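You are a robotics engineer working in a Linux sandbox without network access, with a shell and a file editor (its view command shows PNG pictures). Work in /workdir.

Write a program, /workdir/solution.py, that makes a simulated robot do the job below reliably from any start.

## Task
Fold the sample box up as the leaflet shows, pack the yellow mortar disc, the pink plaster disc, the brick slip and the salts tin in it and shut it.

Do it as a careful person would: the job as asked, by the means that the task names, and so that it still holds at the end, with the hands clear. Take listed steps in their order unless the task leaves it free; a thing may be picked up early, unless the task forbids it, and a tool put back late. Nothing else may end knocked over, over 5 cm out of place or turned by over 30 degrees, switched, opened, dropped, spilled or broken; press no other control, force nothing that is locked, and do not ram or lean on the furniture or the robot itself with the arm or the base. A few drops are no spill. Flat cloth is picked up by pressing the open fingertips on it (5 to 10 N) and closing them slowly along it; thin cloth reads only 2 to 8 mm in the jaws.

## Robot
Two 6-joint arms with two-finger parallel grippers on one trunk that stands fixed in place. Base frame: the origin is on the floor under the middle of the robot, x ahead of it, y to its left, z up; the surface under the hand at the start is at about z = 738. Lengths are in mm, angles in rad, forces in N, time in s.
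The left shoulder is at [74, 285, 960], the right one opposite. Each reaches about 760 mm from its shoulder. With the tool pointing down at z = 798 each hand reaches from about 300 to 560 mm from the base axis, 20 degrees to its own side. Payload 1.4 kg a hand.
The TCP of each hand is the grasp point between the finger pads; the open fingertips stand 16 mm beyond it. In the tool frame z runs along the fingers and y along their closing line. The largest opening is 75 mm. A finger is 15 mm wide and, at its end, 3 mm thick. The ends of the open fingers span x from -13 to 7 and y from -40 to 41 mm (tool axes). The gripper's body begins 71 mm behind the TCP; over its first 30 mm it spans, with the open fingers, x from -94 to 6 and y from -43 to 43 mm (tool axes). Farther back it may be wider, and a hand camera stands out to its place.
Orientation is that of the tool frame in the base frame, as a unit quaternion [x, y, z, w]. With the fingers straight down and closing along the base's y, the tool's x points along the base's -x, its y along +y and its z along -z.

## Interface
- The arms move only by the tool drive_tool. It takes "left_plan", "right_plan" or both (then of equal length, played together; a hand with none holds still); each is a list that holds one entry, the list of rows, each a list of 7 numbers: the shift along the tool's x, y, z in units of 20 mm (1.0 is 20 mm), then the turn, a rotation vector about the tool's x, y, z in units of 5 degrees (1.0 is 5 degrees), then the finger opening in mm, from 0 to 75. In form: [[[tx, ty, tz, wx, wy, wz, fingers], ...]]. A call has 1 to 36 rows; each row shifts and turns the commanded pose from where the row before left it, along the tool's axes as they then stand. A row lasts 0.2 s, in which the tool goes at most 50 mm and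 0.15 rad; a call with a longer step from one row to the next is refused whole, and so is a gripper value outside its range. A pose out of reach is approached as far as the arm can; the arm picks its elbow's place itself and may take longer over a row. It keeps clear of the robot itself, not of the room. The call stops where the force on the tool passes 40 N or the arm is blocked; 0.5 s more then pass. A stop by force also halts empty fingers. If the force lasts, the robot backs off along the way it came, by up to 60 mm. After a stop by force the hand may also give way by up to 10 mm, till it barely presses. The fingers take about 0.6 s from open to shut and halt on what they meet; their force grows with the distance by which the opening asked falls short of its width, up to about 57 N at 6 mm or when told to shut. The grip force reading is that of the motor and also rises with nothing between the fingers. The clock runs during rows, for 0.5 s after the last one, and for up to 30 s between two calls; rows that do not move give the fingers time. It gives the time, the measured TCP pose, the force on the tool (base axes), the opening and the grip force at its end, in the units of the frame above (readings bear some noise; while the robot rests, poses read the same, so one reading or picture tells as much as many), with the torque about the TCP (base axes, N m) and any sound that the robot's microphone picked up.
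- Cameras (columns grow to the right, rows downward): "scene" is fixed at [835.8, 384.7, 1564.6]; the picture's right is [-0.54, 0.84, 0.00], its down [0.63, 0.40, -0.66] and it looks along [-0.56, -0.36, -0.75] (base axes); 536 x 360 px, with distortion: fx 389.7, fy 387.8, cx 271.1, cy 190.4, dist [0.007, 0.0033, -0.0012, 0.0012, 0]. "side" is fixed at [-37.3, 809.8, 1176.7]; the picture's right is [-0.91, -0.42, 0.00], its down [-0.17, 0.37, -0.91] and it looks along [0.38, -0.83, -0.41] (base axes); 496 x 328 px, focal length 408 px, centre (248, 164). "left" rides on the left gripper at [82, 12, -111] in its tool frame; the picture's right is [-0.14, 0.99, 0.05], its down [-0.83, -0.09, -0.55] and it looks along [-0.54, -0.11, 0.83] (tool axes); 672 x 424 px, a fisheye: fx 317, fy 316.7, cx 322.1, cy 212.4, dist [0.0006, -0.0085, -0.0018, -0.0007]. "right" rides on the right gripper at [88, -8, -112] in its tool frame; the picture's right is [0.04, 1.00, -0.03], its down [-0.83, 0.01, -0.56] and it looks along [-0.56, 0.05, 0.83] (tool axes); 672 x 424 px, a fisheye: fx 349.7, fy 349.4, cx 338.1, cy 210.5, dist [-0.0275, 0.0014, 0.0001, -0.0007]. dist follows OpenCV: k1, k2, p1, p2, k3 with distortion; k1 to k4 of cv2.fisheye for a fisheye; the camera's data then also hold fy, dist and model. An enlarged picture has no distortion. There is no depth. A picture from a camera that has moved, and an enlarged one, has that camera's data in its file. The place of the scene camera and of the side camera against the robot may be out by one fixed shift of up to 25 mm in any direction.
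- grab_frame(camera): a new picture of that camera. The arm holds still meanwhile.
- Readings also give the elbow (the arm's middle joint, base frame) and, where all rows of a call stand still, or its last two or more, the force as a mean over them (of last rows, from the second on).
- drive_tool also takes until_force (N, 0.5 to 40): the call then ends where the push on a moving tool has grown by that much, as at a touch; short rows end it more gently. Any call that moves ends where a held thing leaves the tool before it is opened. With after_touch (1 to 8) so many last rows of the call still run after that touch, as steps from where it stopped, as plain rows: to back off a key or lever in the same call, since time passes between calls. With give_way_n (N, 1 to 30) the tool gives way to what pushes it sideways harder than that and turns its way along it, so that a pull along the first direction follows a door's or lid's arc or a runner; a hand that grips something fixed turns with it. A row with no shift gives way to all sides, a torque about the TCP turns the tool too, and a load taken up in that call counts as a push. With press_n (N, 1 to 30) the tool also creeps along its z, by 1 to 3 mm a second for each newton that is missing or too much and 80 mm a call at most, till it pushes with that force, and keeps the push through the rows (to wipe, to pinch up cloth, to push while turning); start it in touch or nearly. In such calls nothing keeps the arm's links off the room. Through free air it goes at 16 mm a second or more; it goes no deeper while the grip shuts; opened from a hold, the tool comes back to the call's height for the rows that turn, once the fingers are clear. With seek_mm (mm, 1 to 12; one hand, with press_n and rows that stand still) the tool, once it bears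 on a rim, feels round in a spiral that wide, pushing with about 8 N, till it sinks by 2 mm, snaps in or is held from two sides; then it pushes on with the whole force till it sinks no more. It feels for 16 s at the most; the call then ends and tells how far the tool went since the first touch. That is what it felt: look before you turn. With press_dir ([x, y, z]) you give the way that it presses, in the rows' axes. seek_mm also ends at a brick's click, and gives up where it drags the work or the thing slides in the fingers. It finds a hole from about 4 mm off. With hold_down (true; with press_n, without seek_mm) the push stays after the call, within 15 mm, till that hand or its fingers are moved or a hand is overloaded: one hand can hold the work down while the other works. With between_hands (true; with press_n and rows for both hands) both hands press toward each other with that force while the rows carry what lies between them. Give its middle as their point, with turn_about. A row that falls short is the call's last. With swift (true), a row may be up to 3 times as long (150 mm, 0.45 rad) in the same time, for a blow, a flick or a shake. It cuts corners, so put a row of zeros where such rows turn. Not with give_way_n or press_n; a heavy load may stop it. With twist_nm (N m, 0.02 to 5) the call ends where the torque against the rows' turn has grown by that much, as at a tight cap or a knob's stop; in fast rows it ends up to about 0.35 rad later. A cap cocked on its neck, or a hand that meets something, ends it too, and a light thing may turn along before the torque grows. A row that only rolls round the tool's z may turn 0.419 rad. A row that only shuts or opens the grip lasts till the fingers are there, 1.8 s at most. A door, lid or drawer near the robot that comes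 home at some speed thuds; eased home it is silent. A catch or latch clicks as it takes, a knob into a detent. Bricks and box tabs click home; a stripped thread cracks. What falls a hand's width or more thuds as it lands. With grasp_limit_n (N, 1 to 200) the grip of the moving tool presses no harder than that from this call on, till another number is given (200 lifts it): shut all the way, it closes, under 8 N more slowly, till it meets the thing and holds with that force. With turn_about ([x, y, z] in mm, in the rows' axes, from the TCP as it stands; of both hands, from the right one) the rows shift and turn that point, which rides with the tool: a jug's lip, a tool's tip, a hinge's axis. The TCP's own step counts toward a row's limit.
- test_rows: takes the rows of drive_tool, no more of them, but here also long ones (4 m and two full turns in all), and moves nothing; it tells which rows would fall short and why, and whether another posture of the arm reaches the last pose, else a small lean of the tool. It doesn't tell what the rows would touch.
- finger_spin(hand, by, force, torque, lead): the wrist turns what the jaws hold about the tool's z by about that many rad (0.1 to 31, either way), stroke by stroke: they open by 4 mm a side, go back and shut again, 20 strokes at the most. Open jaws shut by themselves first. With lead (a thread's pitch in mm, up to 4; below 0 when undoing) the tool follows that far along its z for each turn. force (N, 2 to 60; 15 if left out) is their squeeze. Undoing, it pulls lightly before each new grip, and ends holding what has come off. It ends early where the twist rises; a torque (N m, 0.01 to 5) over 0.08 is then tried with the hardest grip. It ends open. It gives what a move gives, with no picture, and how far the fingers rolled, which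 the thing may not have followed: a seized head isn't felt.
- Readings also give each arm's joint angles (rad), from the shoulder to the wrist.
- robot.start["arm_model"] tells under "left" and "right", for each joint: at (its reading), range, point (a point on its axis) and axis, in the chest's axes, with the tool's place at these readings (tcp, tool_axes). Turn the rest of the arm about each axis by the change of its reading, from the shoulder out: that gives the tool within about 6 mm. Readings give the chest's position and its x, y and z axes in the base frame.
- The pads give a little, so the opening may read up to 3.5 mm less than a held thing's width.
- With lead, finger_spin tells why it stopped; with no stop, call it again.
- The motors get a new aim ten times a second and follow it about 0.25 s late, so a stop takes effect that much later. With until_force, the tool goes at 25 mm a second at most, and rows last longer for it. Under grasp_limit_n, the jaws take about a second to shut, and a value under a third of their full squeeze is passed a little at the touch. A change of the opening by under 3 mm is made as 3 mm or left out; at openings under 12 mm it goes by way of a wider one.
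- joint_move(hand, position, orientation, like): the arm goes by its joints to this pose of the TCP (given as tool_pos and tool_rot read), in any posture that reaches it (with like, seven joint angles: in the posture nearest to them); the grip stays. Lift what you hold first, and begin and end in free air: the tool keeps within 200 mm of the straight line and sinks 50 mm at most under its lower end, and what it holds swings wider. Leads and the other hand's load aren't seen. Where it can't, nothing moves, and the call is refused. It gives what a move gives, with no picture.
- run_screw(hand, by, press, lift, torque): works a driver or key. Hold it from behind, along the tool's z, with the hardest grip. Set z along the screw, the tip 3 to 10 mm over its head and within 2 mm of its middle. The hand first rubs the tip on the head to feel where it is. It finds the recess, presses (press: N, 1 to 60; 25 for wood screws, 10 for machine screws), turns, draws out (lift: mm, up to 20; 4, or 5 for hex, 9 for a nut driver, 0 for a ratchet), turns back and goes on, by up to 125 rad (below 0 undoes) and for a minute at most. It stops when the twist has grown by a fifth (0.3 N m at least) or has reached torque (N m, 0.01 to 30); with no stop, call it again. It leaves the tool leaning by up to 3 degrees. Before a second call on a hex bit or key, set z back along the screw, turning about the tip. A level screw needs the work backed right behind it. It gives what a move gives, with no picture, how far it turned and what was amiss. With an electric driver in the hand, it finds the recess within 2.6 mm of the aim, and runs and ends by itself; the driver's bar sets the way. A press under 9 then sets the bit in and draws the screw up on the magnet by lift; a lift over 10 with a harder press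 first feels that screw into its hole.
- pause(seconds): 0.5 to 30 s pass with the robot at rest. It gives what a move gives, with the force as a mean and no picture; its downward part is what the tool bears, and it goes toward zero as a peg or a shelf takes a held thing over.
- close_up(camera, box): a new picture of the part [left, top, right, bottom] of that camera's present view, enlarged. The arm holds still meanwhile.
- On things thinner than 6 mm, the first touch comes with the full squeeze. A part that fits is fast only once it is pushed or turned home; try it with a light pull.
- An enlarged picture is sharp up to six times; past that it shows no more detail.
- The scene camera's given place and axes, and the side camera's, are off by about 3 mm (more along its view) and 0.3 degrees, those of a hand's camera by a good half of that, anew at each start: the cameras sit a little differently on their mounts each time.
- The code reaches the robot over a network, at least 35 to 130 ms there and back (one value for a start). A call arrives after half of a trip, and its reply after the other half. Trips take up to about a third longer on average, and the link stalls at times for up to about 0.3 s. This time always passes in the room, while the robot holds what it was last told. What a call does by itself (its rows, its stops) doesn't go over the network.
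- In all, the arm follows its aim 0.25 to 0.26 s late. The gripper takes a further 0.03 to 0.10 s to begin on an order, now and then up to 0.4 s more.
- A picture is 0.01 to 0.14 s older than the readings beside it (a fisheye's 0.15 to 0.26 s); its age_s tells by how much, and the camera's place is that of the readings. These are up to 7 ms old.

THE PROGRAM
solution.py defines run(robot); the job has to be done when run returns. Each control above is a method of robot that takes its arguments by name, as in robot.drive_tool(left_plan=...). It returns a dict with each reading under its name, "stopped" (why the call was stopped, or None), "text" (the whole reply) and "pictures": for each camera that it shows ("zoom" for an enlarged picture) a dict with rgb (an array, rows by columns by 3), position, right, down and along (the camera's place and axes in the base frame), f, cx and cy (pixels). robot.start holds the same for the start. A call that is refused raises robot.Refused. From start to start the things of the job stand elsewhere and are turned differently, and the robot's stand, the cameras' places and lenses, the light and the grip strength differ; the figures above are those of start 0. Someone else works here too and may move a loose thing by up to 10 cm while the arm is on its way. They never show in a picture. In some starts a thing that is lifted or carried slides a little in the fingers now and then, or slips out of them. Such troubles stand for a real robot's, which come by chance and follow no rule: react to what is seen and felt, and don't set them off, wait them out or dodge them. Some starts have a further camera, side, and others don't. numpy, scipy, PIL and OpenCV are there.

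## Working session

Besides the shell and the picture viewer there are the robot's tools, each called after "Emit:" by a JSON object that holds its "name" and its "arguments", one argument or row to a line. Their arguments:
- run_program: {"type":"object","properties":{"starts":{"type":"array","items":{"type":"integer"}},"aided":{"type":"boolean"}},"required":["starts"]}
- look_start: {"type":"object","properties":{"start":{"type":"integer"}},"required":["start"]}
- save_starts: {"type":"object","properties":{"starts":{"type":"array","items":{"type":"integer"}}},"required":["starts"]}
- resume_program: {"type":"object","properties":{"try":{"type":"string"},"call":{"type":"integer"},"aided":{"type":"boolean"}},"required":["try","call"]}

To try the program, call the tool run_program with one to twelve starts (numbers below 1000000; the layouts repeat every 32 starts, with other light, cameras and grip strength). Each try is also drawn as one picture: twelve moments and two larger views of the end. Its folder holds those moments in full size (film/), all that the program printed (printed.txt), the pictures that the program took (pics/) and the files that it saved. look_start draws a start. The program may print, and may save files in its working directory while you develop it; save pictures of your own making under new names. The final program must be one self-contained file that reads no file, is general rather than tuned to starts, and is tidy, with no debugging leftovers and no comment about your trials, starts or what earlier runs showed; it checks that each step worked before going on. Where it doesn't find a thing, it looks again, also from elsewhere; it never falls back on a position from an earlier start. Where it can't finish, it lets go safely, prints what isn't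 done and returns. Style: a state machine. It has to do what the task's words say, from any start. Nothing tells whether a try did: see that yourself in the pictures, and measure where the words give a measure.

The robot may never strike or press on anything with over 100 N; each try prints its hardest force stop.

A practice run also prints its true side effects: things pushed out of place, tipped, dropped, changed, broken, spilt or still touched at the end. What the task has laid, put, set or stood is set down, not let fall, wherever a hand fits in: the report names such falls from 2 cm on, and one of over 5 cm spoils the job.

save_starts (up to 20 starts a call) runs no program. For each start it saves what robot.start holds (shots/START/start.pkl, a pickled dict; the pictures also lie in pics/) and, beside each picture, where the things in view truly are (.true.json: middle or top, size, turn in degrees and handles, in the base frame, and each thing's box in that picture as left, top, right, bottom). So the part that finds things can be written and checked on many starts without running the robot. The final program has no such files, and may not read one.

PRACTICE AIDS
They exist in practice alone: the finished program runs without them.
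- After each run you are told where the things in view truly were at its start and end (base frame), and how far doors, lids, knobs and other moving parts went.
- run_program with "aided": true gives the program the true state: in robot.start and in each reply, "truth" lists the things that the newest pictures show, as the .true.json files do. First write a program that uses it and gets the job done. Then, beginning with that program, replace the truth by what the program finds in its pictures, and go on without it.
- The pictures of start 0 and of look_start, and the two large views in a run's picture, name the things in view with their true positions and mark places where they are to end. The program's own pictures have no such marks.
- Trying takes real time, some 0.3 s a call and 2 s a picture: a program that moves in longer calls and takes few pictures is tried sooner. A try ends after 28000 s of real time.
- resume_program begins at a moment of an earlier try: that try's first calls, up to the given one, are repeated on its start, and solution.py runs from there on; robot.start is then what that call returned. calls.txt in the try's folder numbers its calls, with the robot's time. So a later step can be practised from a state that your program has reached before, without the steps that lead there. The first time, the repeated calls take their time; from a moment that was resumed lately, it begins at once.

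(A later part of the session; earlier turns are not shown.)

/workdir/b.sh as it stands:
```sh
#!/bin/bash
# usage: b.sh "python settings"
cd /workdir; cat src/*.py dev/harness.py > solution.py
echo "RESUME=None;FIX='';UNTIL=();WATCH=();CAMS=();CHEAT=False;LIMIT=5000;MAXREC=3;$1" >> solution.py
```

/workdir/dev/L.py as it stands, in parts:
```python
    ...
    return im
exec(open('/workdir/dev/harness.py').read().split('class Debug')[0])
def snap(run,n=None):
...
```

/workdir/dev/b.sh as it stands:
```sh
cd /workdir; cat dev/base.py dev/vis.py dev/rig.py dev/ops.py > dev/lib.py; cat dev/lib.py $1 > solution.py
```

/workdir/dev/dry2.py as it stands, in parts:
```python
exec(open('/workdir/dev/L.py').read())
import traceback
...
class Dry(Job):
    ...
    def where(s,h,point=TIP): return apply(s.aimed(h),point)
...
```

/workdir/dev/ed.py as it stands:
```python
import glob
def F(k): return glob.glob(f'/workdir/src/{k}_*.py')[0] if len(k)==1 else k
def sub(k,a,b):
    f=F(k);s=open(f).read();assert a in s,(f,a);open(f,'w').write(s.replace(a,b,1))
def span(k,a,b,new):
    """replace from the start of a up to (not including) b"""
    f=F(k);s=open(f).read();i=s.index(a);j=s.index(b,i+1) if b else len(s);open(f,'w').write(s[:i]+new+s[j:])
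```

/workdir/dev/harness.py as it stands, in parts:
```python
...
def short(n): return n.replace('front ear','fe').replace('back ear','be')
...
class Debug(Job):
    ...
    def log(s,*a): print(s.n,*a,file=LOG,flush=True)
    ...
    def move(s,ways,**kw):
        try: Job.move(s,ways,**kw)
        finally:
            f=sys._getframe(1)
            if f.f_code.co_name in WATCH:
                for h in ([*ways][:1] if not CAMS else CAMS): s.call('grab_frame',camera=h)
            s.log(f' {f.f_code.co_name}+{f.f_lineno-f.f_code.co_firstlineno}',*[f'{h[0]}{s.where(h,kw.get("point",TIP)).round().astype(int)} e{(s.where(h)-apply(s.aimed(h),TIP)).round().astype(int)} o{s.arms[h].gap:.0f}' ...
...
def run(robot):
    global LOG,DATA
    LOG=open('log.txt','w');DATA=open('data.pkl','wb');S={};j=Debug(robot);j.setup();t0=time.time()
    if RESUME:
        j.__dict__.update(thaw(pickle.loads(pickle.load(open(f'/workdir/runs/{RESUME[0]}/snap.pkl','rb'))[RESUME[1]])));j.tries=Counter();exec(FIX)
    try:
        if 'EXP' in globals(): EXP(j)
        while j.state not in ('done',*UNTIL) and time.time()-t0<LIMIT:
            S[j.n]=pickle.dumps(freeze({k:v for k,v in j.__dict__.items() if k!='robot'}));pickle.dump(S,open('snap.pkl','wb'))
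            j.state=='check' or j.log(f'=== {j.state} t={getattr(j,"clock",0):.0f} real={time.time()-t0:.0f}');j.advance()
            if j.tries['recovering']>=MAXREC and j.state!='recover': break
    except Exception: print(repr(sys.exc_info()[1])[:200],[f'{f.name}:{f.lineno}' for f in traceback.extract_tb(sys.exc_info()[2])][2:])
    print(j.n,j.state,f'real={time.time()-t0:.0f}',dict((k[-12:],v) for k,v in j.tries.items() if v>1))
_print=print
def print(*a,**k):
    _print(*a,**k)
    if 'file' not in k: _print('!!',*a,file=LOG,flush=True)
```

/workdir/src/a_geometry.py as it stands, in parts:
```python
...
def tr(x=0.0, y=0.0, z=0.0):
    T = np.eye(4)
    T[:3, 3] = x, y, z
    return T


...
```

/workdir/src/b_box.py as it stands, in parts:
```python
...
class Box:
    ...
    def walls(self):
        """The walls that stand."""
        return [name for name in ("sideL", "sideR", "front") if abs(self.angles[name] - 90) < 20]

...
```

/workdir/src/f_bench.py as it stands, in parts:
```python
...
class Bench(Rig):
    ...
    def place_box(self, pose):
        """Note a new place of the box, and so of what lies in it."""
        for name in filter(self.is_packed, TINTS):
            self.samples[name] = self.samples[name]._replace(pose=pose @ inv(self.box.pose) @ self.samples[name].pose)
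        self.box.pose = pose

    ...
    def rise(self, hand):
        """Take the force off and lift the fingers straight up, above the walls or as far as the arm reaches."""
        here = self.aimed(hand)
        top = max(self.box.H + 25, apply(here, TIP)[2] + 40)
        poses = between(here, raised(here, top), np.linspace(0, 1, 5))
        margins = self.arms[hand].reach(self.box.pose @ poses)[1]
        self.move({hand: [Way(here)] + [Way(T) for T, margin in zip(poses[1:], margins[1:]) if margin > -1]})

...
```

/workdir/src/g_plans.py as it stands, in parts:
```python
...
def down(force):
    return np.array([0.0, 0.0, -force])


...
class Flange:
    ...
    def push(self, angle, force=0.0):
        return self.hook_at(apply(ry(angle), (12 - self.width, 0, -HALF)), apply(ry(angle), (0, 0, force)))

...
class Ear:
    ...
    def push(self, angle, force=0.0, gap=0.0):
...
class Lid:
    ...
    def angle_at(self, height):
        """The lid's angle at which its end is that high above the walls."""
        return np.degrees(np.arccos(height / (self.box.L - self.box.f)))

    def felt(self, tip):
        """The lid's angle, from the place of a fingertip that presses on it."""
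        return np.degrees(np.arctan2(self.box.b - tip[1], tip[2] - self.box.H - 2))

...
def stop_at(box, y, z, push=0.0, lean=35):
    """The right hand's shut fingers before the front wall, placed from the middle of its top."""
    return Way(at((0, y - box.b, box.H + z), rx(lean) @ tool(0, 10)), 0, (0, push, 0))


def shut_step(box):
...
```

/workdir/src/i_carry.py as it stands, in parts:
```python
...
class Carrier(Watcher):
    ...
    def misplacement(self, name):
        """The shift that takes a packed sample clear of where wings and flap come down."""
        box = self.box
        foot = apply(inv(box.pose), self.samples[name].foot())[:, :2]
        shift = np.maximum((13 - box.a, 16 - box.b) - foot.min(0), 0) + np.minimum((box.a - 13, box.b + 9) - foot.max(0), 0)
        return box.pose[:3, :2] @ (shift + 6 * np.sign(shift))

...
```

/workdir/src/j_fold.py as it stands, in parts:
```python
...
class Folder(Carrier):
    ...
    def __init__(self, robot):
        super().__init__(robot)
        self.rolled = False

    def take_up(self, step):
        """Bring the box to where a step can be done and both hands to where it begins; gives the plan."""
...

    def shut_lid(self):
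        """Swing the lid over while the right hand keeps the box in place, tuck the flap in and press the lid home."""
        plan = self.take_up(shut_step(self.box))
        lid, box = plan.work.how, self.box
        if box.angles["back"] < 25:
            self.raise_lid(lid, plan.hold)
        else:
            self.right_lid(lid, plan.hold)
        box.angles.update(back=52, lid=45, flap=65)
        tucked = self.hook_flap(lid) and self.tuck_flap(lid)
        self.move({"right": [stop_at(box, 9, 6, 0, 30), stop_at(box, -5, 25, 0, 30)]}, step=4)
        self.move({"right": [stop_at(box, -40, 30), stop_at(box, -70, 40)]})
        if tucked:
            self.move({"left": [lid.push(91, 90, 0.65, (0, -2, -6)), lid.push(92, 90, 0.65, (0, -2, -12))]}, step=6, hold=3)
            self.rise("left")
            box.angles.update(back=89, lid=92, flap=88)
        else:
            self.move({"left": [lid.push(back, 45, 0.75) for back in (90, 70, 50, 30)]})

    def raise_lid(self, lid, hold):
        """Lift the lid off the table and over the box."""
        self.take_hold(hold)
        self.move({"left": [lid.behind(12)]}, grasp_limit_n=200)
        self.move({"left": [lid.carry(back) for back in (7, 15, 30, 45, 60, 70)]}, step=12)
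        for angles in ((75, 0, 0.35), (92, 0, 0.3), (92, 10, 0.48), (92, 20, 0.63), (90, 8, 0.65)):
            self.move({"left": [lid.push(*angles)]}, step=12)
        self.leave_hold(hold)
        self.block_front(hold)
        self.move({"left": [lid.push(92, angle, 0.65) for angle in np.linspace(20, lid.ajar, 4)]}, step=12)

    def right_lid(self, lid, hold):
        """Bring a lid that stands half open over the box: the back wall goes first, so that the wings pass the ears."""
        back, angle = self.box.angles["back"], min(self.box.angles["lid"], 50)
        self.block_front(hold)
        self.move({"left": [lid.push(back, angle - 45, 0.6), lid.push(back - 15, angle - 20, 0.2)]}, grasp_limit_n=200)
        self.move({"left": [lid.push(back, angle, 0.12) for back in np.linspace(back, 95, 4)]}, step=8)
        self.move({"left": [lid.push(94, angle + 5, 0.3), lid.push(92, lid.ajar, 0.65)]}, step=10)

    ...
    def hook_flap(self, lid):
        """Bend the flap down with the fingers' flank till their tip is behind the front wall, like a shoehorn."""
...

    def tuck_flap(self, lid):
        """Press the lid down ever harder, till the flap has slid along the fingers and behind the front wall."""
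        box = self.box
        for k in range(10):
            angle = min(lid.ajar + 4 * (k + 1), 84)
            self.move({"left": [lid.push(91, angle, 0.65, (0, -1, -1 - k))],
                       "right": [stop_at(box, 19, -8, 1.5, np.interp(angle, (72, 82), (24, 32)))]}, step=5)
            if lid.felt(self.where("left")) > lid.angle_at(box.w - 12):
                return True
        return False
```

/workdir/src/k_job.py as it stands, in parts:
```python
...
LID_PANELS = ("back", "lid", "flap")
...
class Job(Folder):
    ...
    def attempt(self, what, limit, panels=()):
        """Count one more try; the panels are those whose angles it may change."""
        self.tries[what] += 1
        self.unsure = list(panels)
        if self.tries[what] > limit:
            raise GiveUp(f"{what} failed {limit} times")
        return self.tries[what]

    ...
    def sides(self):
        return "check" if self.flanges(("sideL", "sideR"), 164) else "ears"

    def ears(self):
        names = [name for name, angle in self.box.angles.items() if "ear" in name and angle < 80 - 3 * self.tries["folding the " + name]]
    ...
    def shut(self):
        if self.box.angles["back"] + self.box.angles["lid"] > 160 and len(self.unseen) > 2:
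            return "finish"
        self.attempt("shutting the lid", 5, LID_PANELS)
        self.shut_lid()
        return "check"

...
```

```bash
cd /workdir; awk '/=== line_up/{exit} 1' runs/076_start11/log.txt | grep -v "leave_hold\|rise\|let_go" | cut -c1-140 | head -75; echo ...; tail -20 runs/076_start11/log.txt | cut -c1-150
```

```text
348 === recover t=678 real=0
357 track [456.  50.] 0 q0.36/685 wingL:2/0(16) | 
357 === wings t=688 real=8
357 plan -3.6 left [460. -75.] 0 MOVE 3s
362 track [456.  51.] 0 q0.36/434 | 
363  take_hold+3 r[-104   -2   22] e[-1 -2 -3] o2 
364  slide+5 r[-102 -128   22] e[-4 -2 -2] o2  box[  -1. -126.   -1.]
365  slide+7 r[-102 -127   22] e[-3 -2 -3] o30  box[  -1. -126.   -1.]
371 track [455. -75.] 0 q0.36/722 | 
371 plan -1.7 left [455. -75.] 0 here 1s
376 track [455. -75.] 0 q0.40/251 | 
377  take_hold+5 r[ 41 152  -2] e[-4  1 -7] o0 
378  pinch_up+8 l[-111  254   -2] e[-3  1 -3] o66 
379  pinch_up+10 l[-105  255   -2] e[-2  2 -3] o54 
380  pinch_up+15 l[-96 255  -1] e[-2  3 -3] o53 wingL=11
381  pinch_up+15 l[-94 254   3] e[0 2 0] o53 wingL=19
382  pinch_up+15 l[-100  256    3] e[-8  4 -1] o41 wingL=39 flap=58
383  pinch_up+18 l[-94 251   7] e[ 1 -1 -2] o75 wingL=15 flap=51
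384  pinch_up+20 l[-126  252    7] e[-1  0 -1] o75 
385  swing_over+4 l[-140  253    1] e[2 1 2] o75 
386  swing_over+19 l[-132  254   16] e[4 2 2] o75 wingL=36
387  swing_over+19 l[-118  254   30] e[6 1 3] o75 wingL=62
388  swing_over+19 l[-109  254   34] e[-4  1 -1] o75 wingL=75
389  swing_over+19 l[-100  254   36] e[-5  1  0] o75 wingL=87
390  swing_over+19 l[-90 253  35] e[-4  1  1] o75 wingL=101
391  swing_over+19 l[-80 253  32] e[0 0 2] o75 wingL=117
392  swing_over+19 l[-71 253  25] e[2 0 2] o75 wingL=136
393  swing_over+19 l[-63 253  14] e[4 0 0] o75 wingL=157
395  fold_flange+12 l[-112  254   72] e[ 1  1 -3] o75 wingL=94
402 track [454. -74.] -1 q0.24/681 wingL:94/94(19) | 
402 === wings t=781 real=100
402 plan 0.6 left [460. -75.] 10 MOVE 10s
407 track [455. -73.] -1 q0.25/593 | 
408  take_hold+3 r[-105    0   23] e[-3  0 -1] o2  box[-3. -1. -1.]
409  slide+5 r[-99 -22  23] e[-4 -2 -2] o2  box[ 1. -5. 10.]
410  slide+7 r[-100  -22   23] e[-4 -2 -2] o30  box[ 1. -5. 10.]
416 track [456. -79.] 9 q0.25/763 flap:62/51 | 
416 plan 2.1 left [456. -79.] 9 here 1s
421 track [456. -79.] 9 q0.23/456 flap:62/51 | 
422  take_hold+5 r[-14 153   1] e[-4  2 -4] o0  tilt4
423  pinch_up+8 l[107 255  -1] e[-1  3 -2] o66  tilt4
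424  pinch_up+10 l[103 254   1] e[1 1 1] o55  tilt4
425  pinch_up+15 l[ 95 253   2] e[1 1 0] o54 wingR=11 tilt4
426  pinch_up+15 l[100 253   3] e[6 1 0] o44 wingR=18 tilt4
427  pinch_up+15 l[ 89 255  -3] e[-3  2 -8] o3 wingR=16 tilt4
428  pinch_up+18 l[ 94 253   5] e[-1  1 -4] o75  tilt4
429  pinch_up+20 l[124 253   6] e[-1  0 -2] o75  tilt4
430  pinch_up+8 l[106 253  -2] e[-1  1 -2] o66  tilt4
431  pinch_up+10 l[102 252   1] e[-1  0  0] o52  tilt4
432  pinch_up+15 l[ 96 253   2] e[2 0 0] o51 wingR=28 tilt4
433  pinch_up+15 l[101 252   3] e[7 0 0] o41 wingR=35 tilt4
434  pinch_up+15 l[103 252  14] e[11 -1  9] o29 wingR=66 tilt4
435  pinch_up+18 l[ 93 253   6] e[-1  1 -2] o75 wingR=30 tilt4
436  pinch_up+20 l[125 251   6] e[ 0 -1 -2] o75  tilt4
437  swing_over+4 l[136 255   1] e[-7  2  3] o75 wingR=32 tilt4
438  swing_over+19 l[110 256  18] e[-26   3   6] o75 wingR=73 tilt4
!! While folding the wings: the finger lost the panel
438 === recover t=864 real=189
449 track [455. -77.] 9 q0.25/726 flap:62/51 wingR:46(10) | 
449 === wings t=879 real=203
449 plan 2.1 left [455. -77.] 9 here 1s
454 track [456. -78.] 9 q0.18/454 flap:62/51 wingR:46/36 | 
455  take_hold+5 r[-12 151   0] e[-2 -1 -4] o0  tilt4
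456  fold_flange+8 l[112 257  61] e[-2  4 -4] o75  tilt4
457  swing_over+4 l[131 257  19] e[1 4 0] o75 wingR=46 tilt4
458  swing_over+19 l[109 257  30] e[-12   5   2] o75 wingR=76 tilt4
459  swing_over+19 l[ 98 257  32] e[ 2  4 -4] o75 wingR=91 tilt4
460  swing_over+19 l[ 94 257  32] e[ 6  5 -2] o75 wingR=99 tilt4
461  swing_over+19 l[ 92 257  31] e[ 9  5 -1] o75 wingR=102 tilt4
462  swing_over+19 l[ 86 257  30] e[ 5  5 -1] o75 wingR=114 tilt4
463  swing_over+19 l[ 81 257  27] e[5 5 0] o75 wingR=123 tilt4
464  swing_over+19 l[ 78 257  25] e[6 4 2] o75 wingR=131 tilt4
465  swing_over+19 l[ 74 257  21] e[5 5 2] o75 wingR=140 tilt4
466  swing_over+19 l[ 70 257  16] e[3 5 1] o75 wingR=153 tilt4
467  swing_over+19 l[ 68 257  11] e[3 5 2] o75 wingR=163 tilt4
...
574  hook_flap+8 r[ -1 -62  42] e[-1  1 -2] o0 back=87 lid=66 flap=111 box[ 3. -8. -2.]
575  tuck_flap+5 l[ 2 -8 98] e[2 3 3] o0 r[ -1 -67  41] e[-1  0 -4] o0 back=90 lid=64 box[ 3. -8. -2.]
576  tuck_flap+5 l[  2 -11  91] e[2 2 3] o0 r[ -1 -68  40] e[-1 -1 -4] o0 lid=68 flap=113 box[ 3. -8. -2.]
577  tuck_flap+5 l[  2 -13  86] e[2 2 5] o0 r[ -1 -70  35] e[ -1  -3 -10] o0 lid=71 flap=111 box[ 3. -8. -2.]
578  tuck_flap+5 l[  2 -15  81] e[2 2 6] o0 r[ -2 -69  36] e[-2 -2 -9] o0 lid=74 flap=115 box[ 3. -8. -2.]
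579  tuck_flap+5 l[  2 -17  78] e[ 2  1 10] o0 r[ -2 -69  37] e[-2 -3 -8] o0 lid=76 flap=117 box[ 4. -9. -2.]
580  tuck_flap+5 l[  2 -18  78] e[ 2  1 12] o0 r[ -2 -69  37] e[-2 -3 -8] o0  box[ 4. -9. -2.]
581  tuck_flap+5 l[  2 -18  78] e[ 2  1 12] o0 r[ -2 -69  37] e[-2 -3 -8] o0  box[ 4. -9. -2.]
582  tuck_flap+5 l[  2 -18  78] e[ 2  1 12] o0 r[ -2 -69  37] e[-2 -3 -8] o0  box[ 4. -9. -2.]
583  tuck_flap+5 l[  2 -18  78] e[ 2  1 12] o0 r[ -2 -69  37] e[-2 -3 -8] o0  box[ 4. -9. -2.]
584  tuck_flap+5 l[  3 -15  72] e[3 4 6] o0 r[ -2 -70  37] e[-2 -3 -8] o0 back=87 lid=83 box[ 4. -9. -2.]
585  shut_lid+10 r[  2 -91  75] e[ 2  0 -3] o0 lid=89 flap=110 box[  3. -13.  -2.]
586  shut_lid+11 r[  -3 -156   89] e[-3 -1 -3] o0  box[  3. -13.  -2.]
587  shut_lid+13 l[  3 -21  62] e[3 0 8] o0 beL=93 back=91 lid=86 flap=113 box[  3. -13.  -2.]
588  rise+6 l[  0 -20  93] e[0 1 0] o0 back=88 lid=89 flap=90 box[  3. -13.  -2.]
593 track [464. -91.] 7 q0.34/290 back:86/88(10) lid:90/89(11) flap:84/90(10) | beL=89 box[-5.  2. -0.]
593 samples yello None/[ 402. -129.] pink  None/[391. -60.] brick None/[ 512. -111.] salts None/[513. -40.]
593 === shut t=1156 real=478
593 === finish t=1156 real=478
!! 595 done real=482 {'recovering': 2, 'ng the wingR': 2, 'packing': 6}
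```

```bash
cd /workdir; python3 - <<'EOF'
import sys; sys.path.insert(0,'/workdir/dev')
from ed import *
span('j','''        box.angles.update(back=52, lid=45, flap=65)''','    def raise_lid','''        box.angles.update(back=52, lid=45, flap=65)
        self.place_box(box.pose @ tr(0, min(0, self.where("right")[1] + box.b + 4)))
        tucked = self.hook_flap(lid) and self.tuck_flap(lid)
        self.move({"left": [lid.push(91, 81, 0.65, down(2)) if tucked else lid.push(91, lid.ajar - 5, 0.65)],
                   "right": [stop_at(box, 10, 6, 0, 24), stop_at(box, -3, 25, 0, 24)]}, step=4)
        self.move({"right": [stop_at(box, -40, 30), stop_at(box, -70, 40)]})
        self.closed = tucked and self.press_lid(lid)
        if tucked:
            self.rise("left")
            box.angles.update(back=89, lid=92, flap=88)
        else:
            self.move({"left": [lid.push(back, 45, 0.75) for back in (90, 70, 50, 30)]})

''')
span('j','    def tuck_flap',None,'''    def tuck_flap(self, lid):
        """Press the lid down ever harder, so that the flap slides in along the fingers; these make room as it comes."""
        box = self.box
        entering, inside = lid.angle_at(box.w + 6), lid.angle_at(box.w - 12)
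        for k in range(12):
            angle = lid.felt(self.where("left"))
            if angle > inside:
                return True
            room = np.interp(angle, (entering, inside), (0, 7))
            self.move({"left": [lid.push(91, min(lid.ajar + 4 * k + 4, 82), 0.65, (0, -1, -1 - k))],
                       "right": [stop_at(box, 19 - room, room - 8, 1.5, 24)]}, step=5)
        return False

    def press_lid(self, lid):
        """Press the lid flush with the walls. Easing off in between frees a flap that has caught on a sample."""
        for force in (10, 12, 16, 20):
            self.move({"left": [lid.push(91, 78, 0.65)]}, hold=2)
            self.move({"left": [lid.push(91, 90, 0.65, (0, -1, -3)), lid.push(92, 90, 0.65, (0, -2, -force))]}, step=6, hold=3)
            if self.where("left")[2] < self.box.H + 4:
                return True
        return False


''')
sub('j','''        self.rolled = False
''','''        self.rolled = self.closed = False
''')
sub('i','(13 - box.a, 16 - box.b)','(12 - box.a, 18 - box.b)')
sub('i','(box.a - 13, box.b + 9)','(box.a - 12, box.b + 9)')
EOF
grep -h "shut_lid+21\|shut_lid+13" runs/07[0-5]*/log.txt runs/069*/log.txt | grep "lid=9" | cut -c1-90; grep -n "=== shut" runs/076_start11/log.txt
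```

```text
587  shut_lid+21 l[ -4 -17  50] e[-4  4 -2] o0 back=90 lid=92
616  shut_lid+21 l[ -4 -20  58] e[-4  2  0] o0 lid=92 flap=88
629  shut_lid+21 l[ -2 -23  49] e[-2  0 -1] o0 lid=92 flap=89 box[ 4. -1. -2.]
570  shut_lid+21 l[ -9 -25  50] e[-9  0 -2] o0 lid=92 flap=89
587  shut_lid+13 l[  1 -20  54] e[ 1  0 -2] o0 lid=93 back=89 flap=87 box[ 1. -9.  0.]
638  shut_lid+13 l[ -1 -22  52] e[-1 -1  0] o0 back=90 lid=92 flap=88 box[-0. -7. -1.]
635  shut_lid+13 l[  0 -19  54] e[ 0  1 -3] o0 lid=92 back=90 flap=88
146:555 === shut t=1089 real=385
179:593 === shut t=1156 real=478
```

```bash
cd /workdir; python3 - <<'EOF'
import sys; sys.path.insert(0,'/workdir/dev')
from ed import *
span('j','    def shut_lid(self):','    def raise_lid','''    def shut_lid(self, lowered):
        plan = self.take_up(shut_step(self.box))
        if lowered or self.lower_lid(plan.work.how, plan.hold):
            self.box.angles.update(back=89, lid=92, flap=88)
            self.closed = self.press_lid(plan.work.how)
            self.rise("left")

    def lower_lid(self, lid, hold):
        """Swing the lid over while the right hand keeps the box in place, and tuck the flap in. Tells whether that is in."""
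        box = self.box
        if box.angles["back"] < 25:
            self.raise_lid(lid, hold)
        else:
            self.right_lid(lid, hold)
        box.angles.update(back=52, lid=45, flap=65)
        self.place_box(box.pose @ tr(0, min(0, self.where("right")[1] + box.b + 4)))
        tucked = self.hook_flap(lid) and self.tuck_flap(lid)
        self.move({"left": [lid.push(91, 81, 0.65, down(2)) if tucked else lid.push(91, lid.ajar - 5, 0.65)],
                   "right": [stop_at(box, 10, 6, 0, 24), stop_at(box, -3, 25, 0, 24)]}, step=4)
        self.move({"right": [stop_at(box, -40, 30), stop_at(box, -70, 40)]})
        if not tucked:
            self.move({"left": [lid.push(back, 45, 0.75) for back in (90, 70, 50, 30)]})
        return tucked

''')
span('k','''        if self.box.angles["back"] + self.box.angles["lid"] > 160''','''        return "check"

    def finish''','''        lowered = self.box.angles["back"] + self.box.angles["lid"] > 160 and len(self.unseen) > 2
        if lowered and self.closed:
            return "finish"
        self.attempt("shutting the lid", 6, LID_PANELS)
        self.shut_lid(lowered)
''')
EOF
sed -n '/def shut(self)/,/def finish/p' src/k_job.py
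python3 - <<'EOF'
import sys; sys.path.insert(0,'/workdir/dev')
from ed import *
sub('/workdir/dev/harness.py',"    print(j.n,j.state,f'real","    j.log('END',{short(k):round(v) for k,v in j.ang.items()})\n    print(j.n,j.state,f'real")
EOF
./b.sh "MAXREC=12;LIMIT=2600"
```

```text
    def shut(self):
        lowered = self.box.angles["back"] + self.box.angles["lid"] > 160 and len(self.unseen) > 2
        if lowered and self.closed:
            return "finish"
        self.attempt("shutting the lid", 6, LID_PANELS)
        self.shut_lid(lowered)
        return "check"

    def finish(self):
```

Emit:
{"name": "run_program", "arguments": {
  "starts": [5,10,13,14,15,16,18,19,21,22],
  "aided": true
}}

```text
start 5: the program ran to its end; ended at 1675 s after 818 calls; force stops 0; side effects: none; picture: runs/077_start5/film.png
truly, at the start (base frame, mm): sample box middle [354.0, 36.0, 734.0], turned 17.0 degrees; yellow mortar disc middle [345.0, -464.0, 742.0], turned -93.0 degrees; sample box inside top [354.0, 38.0, 735.0], turned 17.0 degrees; pink plaster disc middle [269.0, -212.0, 742.0], turned 38.0 degrees; brick slip middle [338.0, -301.0, 741.0], turned -80.0 degrees; salts tin middle [379.0, -228.0, 741.0], turned -31.0 degrees; sample box left side middle [233.0, 0.0, 734.0], turned to 0.0 degrees (shut 90.0, open 0.0); sample box left front ear middle [270.0, -120.0, 734.0], turned to -0.0 degrees (shut 90.0, open 0.0); sample box left back ear middle [197.0, 119.0, 734.0], turned to 0.0 degrees (shut 90.0, open 0.0); sample box front wall middle [391.0, -86.0, 734.0], turned to -0.0 degrees (shut 90.0, open 0.0); sample box back wall middle [317.0, 158.0, 734.0], turned to -0.0 degrees (shut 90.0, open 0.0); sample box wall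 top middle [400.0, -116.0, 734.0], turned to -0.0 degrees (shut 90.0, open 0.0); sample box inner wall middle [409.0, -145.0, 734.0], turned to -0.0 degrees (shut 90.0, open 0.0); sample box right side middle [475.0, 73.0, 734.0], turned to 0.0 degrees (shut 90.0, open 0.0); sample box right front ear middle [511.0, -47.0, 734.0], turned to -0.0 degrees (shut 90.0, open 0.0); sample box right back ear middle [438.0, 193.0, 734.0], turned to 0.0 degrees (shut 90.0, open 0.0)
truly, at the end (base frame, mm): sample box middle [465.0, 37.0, 734.0], turned 1.0 degrees; yellow mortar disc middle [409.0, 89.0, 745.0], turned -32.0 degrees; sample box inside top [465.0, 39.0, 735.0], turned 1.0 degrees; pink plaster disc middle [508.0, -11.0, 745.0], turned 23.0 degrees; brick slip middle [469.0, -90.0, 741.0], turned -1.0 degrees; salts tin middle [412.0, -6.0, 744.0], turned -31.0 degrees; sample box left side middle [367.0, 35.0, 762.0], turned to 88.6 degrees (shut 90.0, open 0.0); sample box left back ear middle [394.0, 129.0, 763.0], turned to 95.2 degrees (shut 90.0, open 0.0); sample box wall top middle [467.0, -59.0, 791.0], turned to 79.6 degrees (shut 90.0, open 0.0); sample box inner wall middle [467.0, -56.0, 764.0], turned to 99.6 degrees (shut 90.0, open 0.0); sample box front wall middle [467.0, -63.0, 762.0], turned to 89.6 degrees (shut 90.0, open 0.0); sample box back wall middle [463.0, 164.0, 735.0], turned to 1.8 degrees (shut 90.0, open 0.0); sample box right back ear middle [532.0, 131.0, 762.0], turned to 95.3 degrees (shut 90.0, open 0.0); sample box left lid wing middle [371.0, 288.0, 757.0], turned to 100.2 degrees (shut 90.0, open 0.0); sample box right side middle [563.0, 38.0, 762.0], turned to 90.5 degrees (shut 90.0, open 0.0); sample box lid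 middle [461.0, 286.0, 735.0], turned to -2.0 degrees (shut 90.0, open 0.0)
truly, parts that move: sample box left side turns from 90 (shut) to 0 (open) degrees: 0 at the start, 0 to 159.6 on the way, 88.6 at the end; sample box left front ear turns from 90 (shut) to 0 (open) degrees: -0 at the start, -66.4 to 172 on the way, 89.9 at the end; sample box left back ear turns from 90 (shut) to 0 (open) degrees: 0 at the start, -73.9 to 172 on the way, 95.2 at the end; sample box front wall turns from 90 (shut) to 0 (open) degrees: -0 at the start, -0.1 to 90.6 on the way, 89.6 at the end; sample box back wall turns from 90 (shut) to 0 (open) degrees: -0 at the start, -0.2 to 75.1 on the way, 1.8 at the end; sample box wall top turns from 90 (shut) to 0 (open) degrees: -0 at the start, -1.2 to 97.2 on the way, 79.6 at the end; sample box inner wall turns from 90 (shut) to 0 (open) degrees: -0 at the start, -0 to 111.3 on the way, 99.6 at the end; sample box right side turns from 90 (shut) to 0 (open) degrees: 0 at the start, 0 to 161.1 on the way, 90.5 at the end
While packing the samples: the box isn't found
While packing the samples: the box isn't found
While packing the samples: the box isn't found
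While packing the samples: the box isn't found
While packing the samples: the box isn't found
While packing the samples: the box isn't found
While packing the samples: the box isn't found
While packing the samples: the box isn't found
While packing the samples: the box isn't found
While packing the samples: the box isn't found
While packing the samples: the box isn't found
While packing the samples: the box isn't found
818 check real=1728 {'cing the box': 2, 'packing': 5, 'recovering': 12}

start 10: the program ran to its end; ended at 1430 s after 733 calls; force stops 0; side effects: none; picture: runs/077_start10/film.png
truly, at the start (base frame, mm): sample box middle [485.0, 269.0, 747.0], turned 14.0 degrees; yellow mortar disc middle [704.0, 51.0, 754.0], turned -86.0 degrees; sample box inside top [485.0, 270.0, 748.0], turned 14.0 degrees; pink plaster disc middle [478.0, -128.0, 754.0], turned 21.0 degrees; brick slip middle [542.0, 0.0, 755.0], turned 13.0 degrees; salts tin middle [417.0, 14.0, 755.0], turned 43.0 degrees; sample box left side middle [371.0, 239.0, 747.0], turned to 0.0 degrees (shut 90.0, open 0.0); sample box left front ear middle [400.0, 126.0, 747.0], turned to -0.0 degrees (shut 90.0, open 0.0); sample box left back ear middle [341.0, 353.0, 747.0], turned to 0.0 degrees (shut 90.0, open 0.0); sample box front wall middle [515.0, 154.0, 747.0], turned to -0.0 degrees (shut 90.0, open 0.0); sample box wall top middle [522.0, 126.0, 747.0], turned to -0.0 degrees (shut 90.0, open 0.0); sample box inner wall middle [529.0, 99.0, 747.0], turned to -0.0 degrees (shut 90.0, open 0.0); sample box back wall middle [456.0, 383.0, 747.0], turned to -0.0 degrees (shut 90.0, open 0.0); sample box left lid wing middle [322.0, 469.0, 747.0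], turned to 0.0 degrees (shut 90.0, open 0.0); sample box right side middle [600.0, 298.0, 747.0], turned to 0.0 degrees (shut 90.0, open 0.0); sample box lid middle [428.0, 492.0, 747.0], turned to 0.0 degrees (shut 90.0, open 0.0)
truly, at the end (base frame, mm): sample box middle [538.0, -43.0, 747.0], turned 10.0 degrees; yellow mortar disc middle [589.0, -76.0, 757.0], turned -80.0 degrees; pink plaster disc middle [474.0, 1.0, 757.0], turned 64.0 degrees; brick slip middle [496.0, -83.0, 758.0], turned 13.0 degrees; salts tin middle [562.0, 20.0, 758.0], turned 38.0 degrees; sample box left lid wing middle [456.0, -55.0, 789.0], turned to 103.5 degrees (shut 90.0, open 0.0); sample box left side middle [447.0, -60.0, 773.0], turned to 89.1 degrees (shut 90.0, open 0.0); sample box lid flap middle [552.0, -122.0, 797.0], turned to 91.1 degrees (shut 90.0, open 0.0); sample box front wall middle [555.0, -134.0, 773.0], turned to 89.5 degrees (shut 90.0, open 0.0); sample box inner wall middle [553.0, -127.0, 774.0], turned to 99.1 degrees (shut 90.0, open 0.0); sample box left back ear middle [459.0, 33.0, 773.0], turned to 89.4 degrees (shut 90.0, open 0.0); sample box lid middle [537.0, -35.0, 808.0], turned to 86.4 degrees (shut 90.0, open 0.0); sample box back wall middle [522.0, 49.0, 773.0], turned to 87.1 degrees (shut 90.0, open 0.0); sample box right back ear middle [585.0, 56.0, 772.0], turned to 89.6 degrees (shut 90.0, open 0.0)
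truly, parts that move: sample box left side turns from 90 (shut) to 0 (open) degrees: 0 at the start, 0 to 152 on the way, 89.1 at the end; sample box left front ear turns from 90 (shut) to 0 (open) degrees: -0 at the start, -49.4 to 172 on the way, 89.6 at the end; sample box left back ear turns from 90 (shut) to 0 (open) degrees: 0 at the start, -40.9 to 167.8 on the way, 89.4 at the end; sample box front wall turns from 90 (shut) to 0 (open) degrees: -0 at the start, -0.1 to 90.7 on the way, 89.5 at the end; sample box wall top turns from 90 (shut) to 0 (open) degrees: -0 at the start, -1.4 to 97.9 on the way, 80 at the end; sample box inner wall turns from 90 (shut) to 0 (open) degrees: -0 at the start, -0 to 110.3 on the way, 99.1 at the end; sample box back wall turns from 90 (shut) to 0 (open) degrees: -0 at the start, -0.2 to 90.6 on the way, 87.1 at the end; sample box left lid wing turns from 90 (shut) to 0 (open) degrees: 0 at the start, 0 to 168.8 on the way, 103.5 at the end
While shutting the lid: the hands can't do this step anywhere on the table
While shutting the lid: the hands can't do this step anywhere on the table
While shutting the lid: the hands can't do this step anywhere on the table
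While shutting the lid: the hands can't do this step anywhere on the table
While shutting the lid: the hands can't do this step anywhere on the table
Giving up: shutting the lid failed 6 times
Not done: shutting the lid, taking the hands away
733 done real=1430 {'cing the box': 2, 'packing': 8, 'ting the lid': 7, 'recovering': 5}

start 13: the program ran to its end; ended at 1179 s after 610 calls; force stops 0; side effects: none; picture: runs/077_start13/film.png
truly, at the start (base frame, mm): sample box middle [388.0, 280.0, 731.0], turned -10.0 degrees; yellow mortar disc middle [323.0, 11.0, 738.0], turned -59.0 degrees; sample box inside top [389.0, 282.0, 733.0], turned -10.0 degrees; pink plaster disc middle [340.0, -96.0, 738.0], turned 103.0 degrees; brick slip middle [441.0, -4.0, 740.0], turned 42.0 degrees; salts tin middle [544.0, -35.0, 739.0], turned -122.0 degrees; sample box front wall middle [369.0, 169.0, 731.0], turned to -0.0 degrees (shut 90.0, open 0.0); sample box left front ear middle [249.0, 190.0, 731.0], turned to -0.0 degrees (shut 90.0, open 0.0); sample box wall top middle [364.0, 141.0, 731.0], turned to -0.0 degrees (shut 90.0, open 0.0); sample box left side middle [268.0, 302.0, 731.0], turned to 0.0 degrees (shut 90.0, open 0.0); sample box inner wall middle [359.0, 113.0, 731.0], turned to -0.0 degrees (shut 90.0, open 0.0); sample box right front ear middle [488.0, 147.0, 731.0], turned to -0.0 degrees (shut 90.0, open 0.0); sample box right side middle [508.0, 259.0, 731.0], turned to 0.0 degrees (shut 90.0, open 0.0); sample box back wall middle [408.0, 392.0, 731.0], turned to -0.0 degrees (shut 90.0, open 0.0); sample box left back ear middle [288.0, 412.0, 731.0], turned to 0.0 degrees (shut 90.0, open 0.0); sample box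 right back ear middle [528.0, 370.0, 731.0], turned to 0.0 degrees (shut 90.0, open 0.0)
truly, at the end (base frame, mm): sample box middle [430.0, -68.0, 731.0], turned 3.0 degrees; yellow mortar disc middle [393.0, -345.0, 738.0], turned -119.0 degrees; sample box inside top [430.0, -67.0, 733.0], turned 3.0 degrees; pink plaster disc middle [294.0, -349.0, 738.0], turned 43.0 degrees; brick slip middle [495.0, -341.0, 740.0], turned 11.0 degrees; salts tin middle [594.0, -342.0, 739.0], turned -152.0 degrees; sample box lid flap middle [414.0, 241.0, 776.0], turned to 60.2 degrees (shut 90.0, open 0.0); sample box left lid wing middle [331.0, 148.0, 767.0], turned to 100.2 degrees (shut 90.0, open 0.0); sample box wall top middle [435.0, -152.0, 783.0], turned to 80.1 degrees (shut 90.0, open 0.0); sample box front wall middle [435.0, -156.0, 757.0], turned to 89.5 degrees (shut 90.0, open 0.0); sample box inner wall middle [435.0, -149.0, 758.0], turned to 98.9 degrees (shut 90.0, open 0.0); sample box lid middle [419.0, 152.0, 747.0], turned to -0.6 degrees (shut 90.0, open 0.0); sample box left side middle [335.0, -73.0, 757.0], turned to 90.5 degrees (shut 90.0, open 0.0); sample box right lid wing middle [530.0, 161.0, 748.0], turned to 0.1 degrees (shut 90.0, open 0.0); sample box left back ear middle [358.0, 13.0, 757.0], turned to 89.7 degrees (shut 90.0, open 0.0); sample box back wall middle [425.0, 45.0, 735.0], turned to 7.2 degrees (shut 90.0, open 0.0)
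truly, parts that move: sample box front wall turns from 90 (shut) to 0 (open) degrees: -0 at the start, -0.1 to 90.9 on the way, 89.5 at the end; sample box left front ear turns from 90 (shut) to 0 (open) degrees: -0 at the start, -76.9 to 169.4 on the way, 89.6 at the end; sample box wall top turns from 90 (shut) to 0 (open) degrees: -0 at the start, -1.1 to 98 on the way, 80.1 at the end; sample box left side turns from 90 (shut) to 0 (open) degrees: 0 at the start, 0 to 160.2 on the way, 90.5 at the end; sample box inner wall turns from 90 (shut) to 0 (open) degrees: -0 at the start, -0 to 110.8 on the way, 98.9 at the end; sample box right front ear turns from 90 (shut) to 0 (open) degrees: -0 at the start, -78.8 to 172 on the way, 89.6 at the end; sample box right side turns from 90 (shut) to 0 (open) degrees: 0 at the start, 0 to 160.8 on the way, 91.5 at the end; sample box back wall turns from 90 (shut) to 0 (open) degrees: -0 at the start, -0.2 to 77.1 on the way, 7.2 at the end
While folding the sides: the box isn't where it was
While folding the wings: the box isn't where it was
While folding the wings: the box isn't where it was
While folding the wings: the finger lost the panel
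While folding the wings: the box isn't where it was
While folding the wings: the box isn't where it was
While folding the wings: the finger lost the panel
While folding the wings: the box isn't where it was
Giving up: folding the wingR failed 7 times
Not done: folding the wings, placing the box, packing the samples, shutting the lid, taking the hands away
610 done real=1192 {'ng the sideR': 2, 'recovering': 8, 'ng the wingR': 8}

start 14: the program ran to its end; ended at 1528 s after 814 calls; force stops 0; side effects: none; picture: runs/077_start14/film.png
truly, at the start (base frame, mm): sample box middle [530.0, 278.0, 739.0], turned 51.0 degrees; yellow mortar disc middle [547.0, -6.0, 747.0], turned -93.0 degrees; sample box inside top [529.0, 279.0, 740.0], turned 51.0 degrees; pink plaster disc middle [451.0, -127.0, 747.0], turned -64.0 degrees; brick slip middle [642.0, -121.0, 747.0], turned -8.0 degrees; salts tin middle [555.0, -326.0, 747.0], turned -88.0 degrees; sample box left back ear middle [362.0, 268.0, 739.0], turned to 0.0 degrees (shut 90.0, open 0.0); sample box left side middle [459.0, 190.0, 739.0], turned to 0.0 degrees (shut 90.0, open 0.0); sample box left lid wing middle [272.0, 353.0, 739.0], turned to 0.0 degrees (shut 90.0, open 0.0); sample box back wall middle [433.0, 357.0, 739.0], turned to -0.0 degrees (shut 90.0, open 0.0); sample box left front ear middle [555.0, 113.0, 739.0], turned to -0.0 degrees (shut 90.0, open 0.0); sample box lid middle [339.0, 432.0, 739.0], turned to -0.0 degrees (shut 90.0, open 0.0); sample box front wall middle [628.0, 200.0, 739.0], turned to -0.0 degrees (shut 90.0, open 0.0); sample box wall top middle [651.0, 182.0, 739.0], turned to -0.0 degrees (shut 90.0, open 0.0); sample box right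 back ear middle [504.0, 445.0, 739.0], turned to 0.0 degrees (shut 90.0, open 0.0); sample box right side middle [601.0, 367.0, 739.0], turned to -0.0 degrees (shut 90.0, open 0.0)
truly, at the end (base frame, mm): sample box middle [555.0, -116.0, 739.0], turned -7.0 degrees; yellow mortar disc middle [581.0, -170.0, 750.0], turned -102.0 degrees; sample box inside top [555.0, -114.0, 740.0], turned -7.0 degrees; pink plaster disc middle [604.0, -99.0, 750.0], turned -93.0 degrees; brick slip middle [515.0, -89.0, 750.0], turned 5.0 degrees; salts tin middle [498.0, -159.0, 750.0], turned -96.0 degrees; sample box wall top middle [543.0, -211.0, 791.0], turned to 88.3 degrees (shut 90.0, open 0.0); sample box left side middle [467.0, -105.0, 765.0], turned to 89.0 degrees (shut 90.0, open 0.0); sample box front wall middle [543.0, -214.0, 765.0], turned to 89.4 degrees (shut 90.0, open 0.0); sample box inner wall middle [544.0, -207.0, 765.0], turned to 90.9 degrees (shut 90.0, open 0.0); sample box lid flap middle [561.0, -59.0, 951.0], turned to 48.0 degrees (shut 90.0, open 0.0); sample box left lid wing middle [485.0, -17.0, 851.0], turned to 96.1 degrees (shut 90.0, open 0.0); sample box left back ear middle [506.0, -20.0, 765.0], turned to 103.6 degrees (shut 90.0, open 0.0); sample box lid middle [568.0, -6.0, 855.0], turned to 77.8 degrees (shut 90.0, open 0.0); sample box right side middle [642.0, -126.0, 765.0], turned to 89.0 degrees (shut 90.0, open 0.0)
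truly, parts that move: sample box left back ear turns from 90 (shut) to 0 (open) degrees: 0 at the start, -77.7 to 172 on the way, 103.6 at the end; sample box left side turns from 90 (shut) to 0 (open) degrees: 0 at the start, 0 to 160.5 on the way, 89 at the end; sample box left lid wing turns from 90 (shut) to 0 (open) degrees: 0 at the start, 0 to 161.2 on the way, 96.1 at the end; sample box back wall turns from 90 (shut) to 0 (open) degrees: -0 at the start, -0.5 to 76.6 on the way, 32.6 at the end; sample box left front ear turns from 90 (shut) to 0 (open) degrees: -0 at the start, -77.9 to 172 on the way, 89.5 at the end; sample box lid turns from 90 (shut) to 0 (open) degrees: -0 at the start, -1.6 to 119 on the way, 77.8 at the end; sample box front wall turns from 90 (shut) to 0 (open) degrees: -0 at the start, -0.1 to 90.7 on the way, 89.4 at the end; sample box wall top turns from 90 (shut) to 0 (open) degrees: -0 at the start, -0.3 to 98.1 on the way, 88.3 at the end
While packing the samples: the yellow mortar disc doesn't keep its place
Giving up: shutting the lid failed 6 times
Not done: shutting the lid, taking the hands away
814 done real=1598 {'ng the sideL': 2, 'packing': 6, 'ting the lid': 7}

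start 15: the program ran to its end; ended at 1292 s after 627 calls; force stops 1, the hardest at 40 N; side effects: none; picture: runs/077_start15/film.png
truly, at the start (base frame, mm): sample box middle [444.0, 236.0, 744.0], turned 7.0 degrees; yellow mortar disc middle [481.0, -39.0, 752.0], turned -170.0 degrees; sample box inside top [444.0, 238.0, 745.0], turned 7.0 degrees; pink plaster disc middle [340.0, -127.0, 752.0], turned -56.0 degrees; brick slip middle [403.0, -27.0, 751.0], turned 17.0 degrees; salts tin middle [240.0, -91.0, 752.0], turned 172.0 degrees; sample box left side middle [329.0, 222.0, 744.0], turned to 0.0 degrees (shut 90.0, open 0.0); sample box left front ear middle [344.0, 99.0, 744.0], turned to -0.0 degrees (shut 90.0, open 0.0); sample box front wall middle [459.0, 113.0, 744.0], turned to -0.0 degrees (shut 90.0, open 0.0); sample box wall top middle [463.0, 85.0, 744.0], turned to -0.0 degrees (shut 90.0, open 0.0); sample box left back ear middle [314.0, 344.0, 744.0], turned to 0.0 degrees (shut 90.0, open 0.0); sample box inner wall middle [466.0, 58.0, 744.0], turned to 0.0 degrees (shut 90.0, open 0.0); sample box back wall middle [430.0, 359.0, 744.0], turned to -0.0 degrees (shut 90.0, open 0.0); sample box right side middle [560.0, 250.0, 744.0], turned to 0.0 degrees (shut 90.0, open 0.0); sample box right front ear middle [575.0, 127.0, 744.0], turned to -0.0 degrees (shut 90.0, open 0.0); sample box right back ear middle [545.0, 372.0, 744.0], turned to 0.0 degrees (shut 90.0, open 0.0)
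truly, at the end (base frame, mm): sample box middle [442.0, -82.0, 744.0], turned 8.0 degrees; sample box inside top [441.0, -80.0, 745.0], turned 8.0 degrees; pink plaster disc middle [388.0, -29.0, 755.0], turned -32.0 degrees; sample box wall top middle [455.0, -177.0, 793.0], turned to 82.4 degrees (shut 90.0, open 0.0); sample box front wall middle [456.0, -181.0, 769.0], turned to 89.5 degrees (shut 90.0, open 0.0); sample box inner wall middle [455.0, -174.0, 770.0], turned to 96.7 degrees (shut 90.0, open 0.0); sample box lid flap middle [454.0, -169.0, 766.0], turned to 85.3 degrees (shut 90.0, open 0.0); sample box left side middle [351.0, -95.0, 769.0], turned to 89.9 degrees (shut 90.0, open 0.0); sample box left lid wing middle [359.0, -89.0, 771.0], turned to 102.1 degrees (shut 90.0, open 0.0); sample box lid middle [441.0, -75.0, 790.0], turned to 94.4 degrees (shut 90.0, open 0.0); sample box left back ear middle [365.0, 4.0, 768.0], turned to 89.4 degrees (shut 90.0, open 0.0); sample box back wall middle [428.0, 17.0, 769.0], turned to 87.6 degrees (shut 90.0, open 0.0); sample box right lid wing middle [524.0, -66.0, 771.0], turned to 99.9 degrees (shut 90.0, open 0.0); sample box right side middle [532.0, -69.0, 769.0], turned to 90.9 degrees (shut 90.0, open 0.0); sample box right back ear middle [491.0, 22.0, 768.0], turned to 89.5 degrees (shut 90.0, open 0.0)
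truly, parts that move: sample box left side turns from 90 (shut) to 0 (open) degrees: 0 at the start, 0 to 152.3 on the way, 89.9 at the end; sample box left front ear turns from 90 (shut) to 0 (open) degrees: -0 at the start, -50.9 to 172 on the way, 89.6 at the end; sample box front wall turns from 90 (shut) to 0 (open) degrees: -0 at the start, -0.1 to 90.8 on the way, 89.5 at the end; sample box wall top turns from 90 (shut) to 0 (open) degrees: -0 at the start, -0.6 to 98.3 on the way, 82.4 at the end; sample box left back ear turns from 90 (shut) to 0 (open) degrees: 0 at the start, -44.4 to 172 on the way, 89.4 at the end; sample box inner wall turns from 90 (shut) to 0 (open) degrees: 0 at the start, 0 to 110.2 on the way, 96.7 at the end; sample box back wall turns from 90 (shut) to 0 (open) degrees: -0 at the start, -0.3 to 90.7 on the way, 87.6 at the end; sample box right side turns from 90 (shut) to 0 (open) degrees: 0 at the start, 0 to 160.2 on the way, 90.9 at the end
While folding the sides: stopped in row 9 (right hand): the force on the tool passed its limit at 40 N (the readings are from after the stop); the commanded pose is now the measured one
627 done real=1361 {'ng the sideR': 2, 'packing': 5}

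start 16: the program ran to its end; ended at 1314 s after 620 calls; force stops 1, the hardest at 40 N; side effects: none; picture: runs/077_start16/film.png
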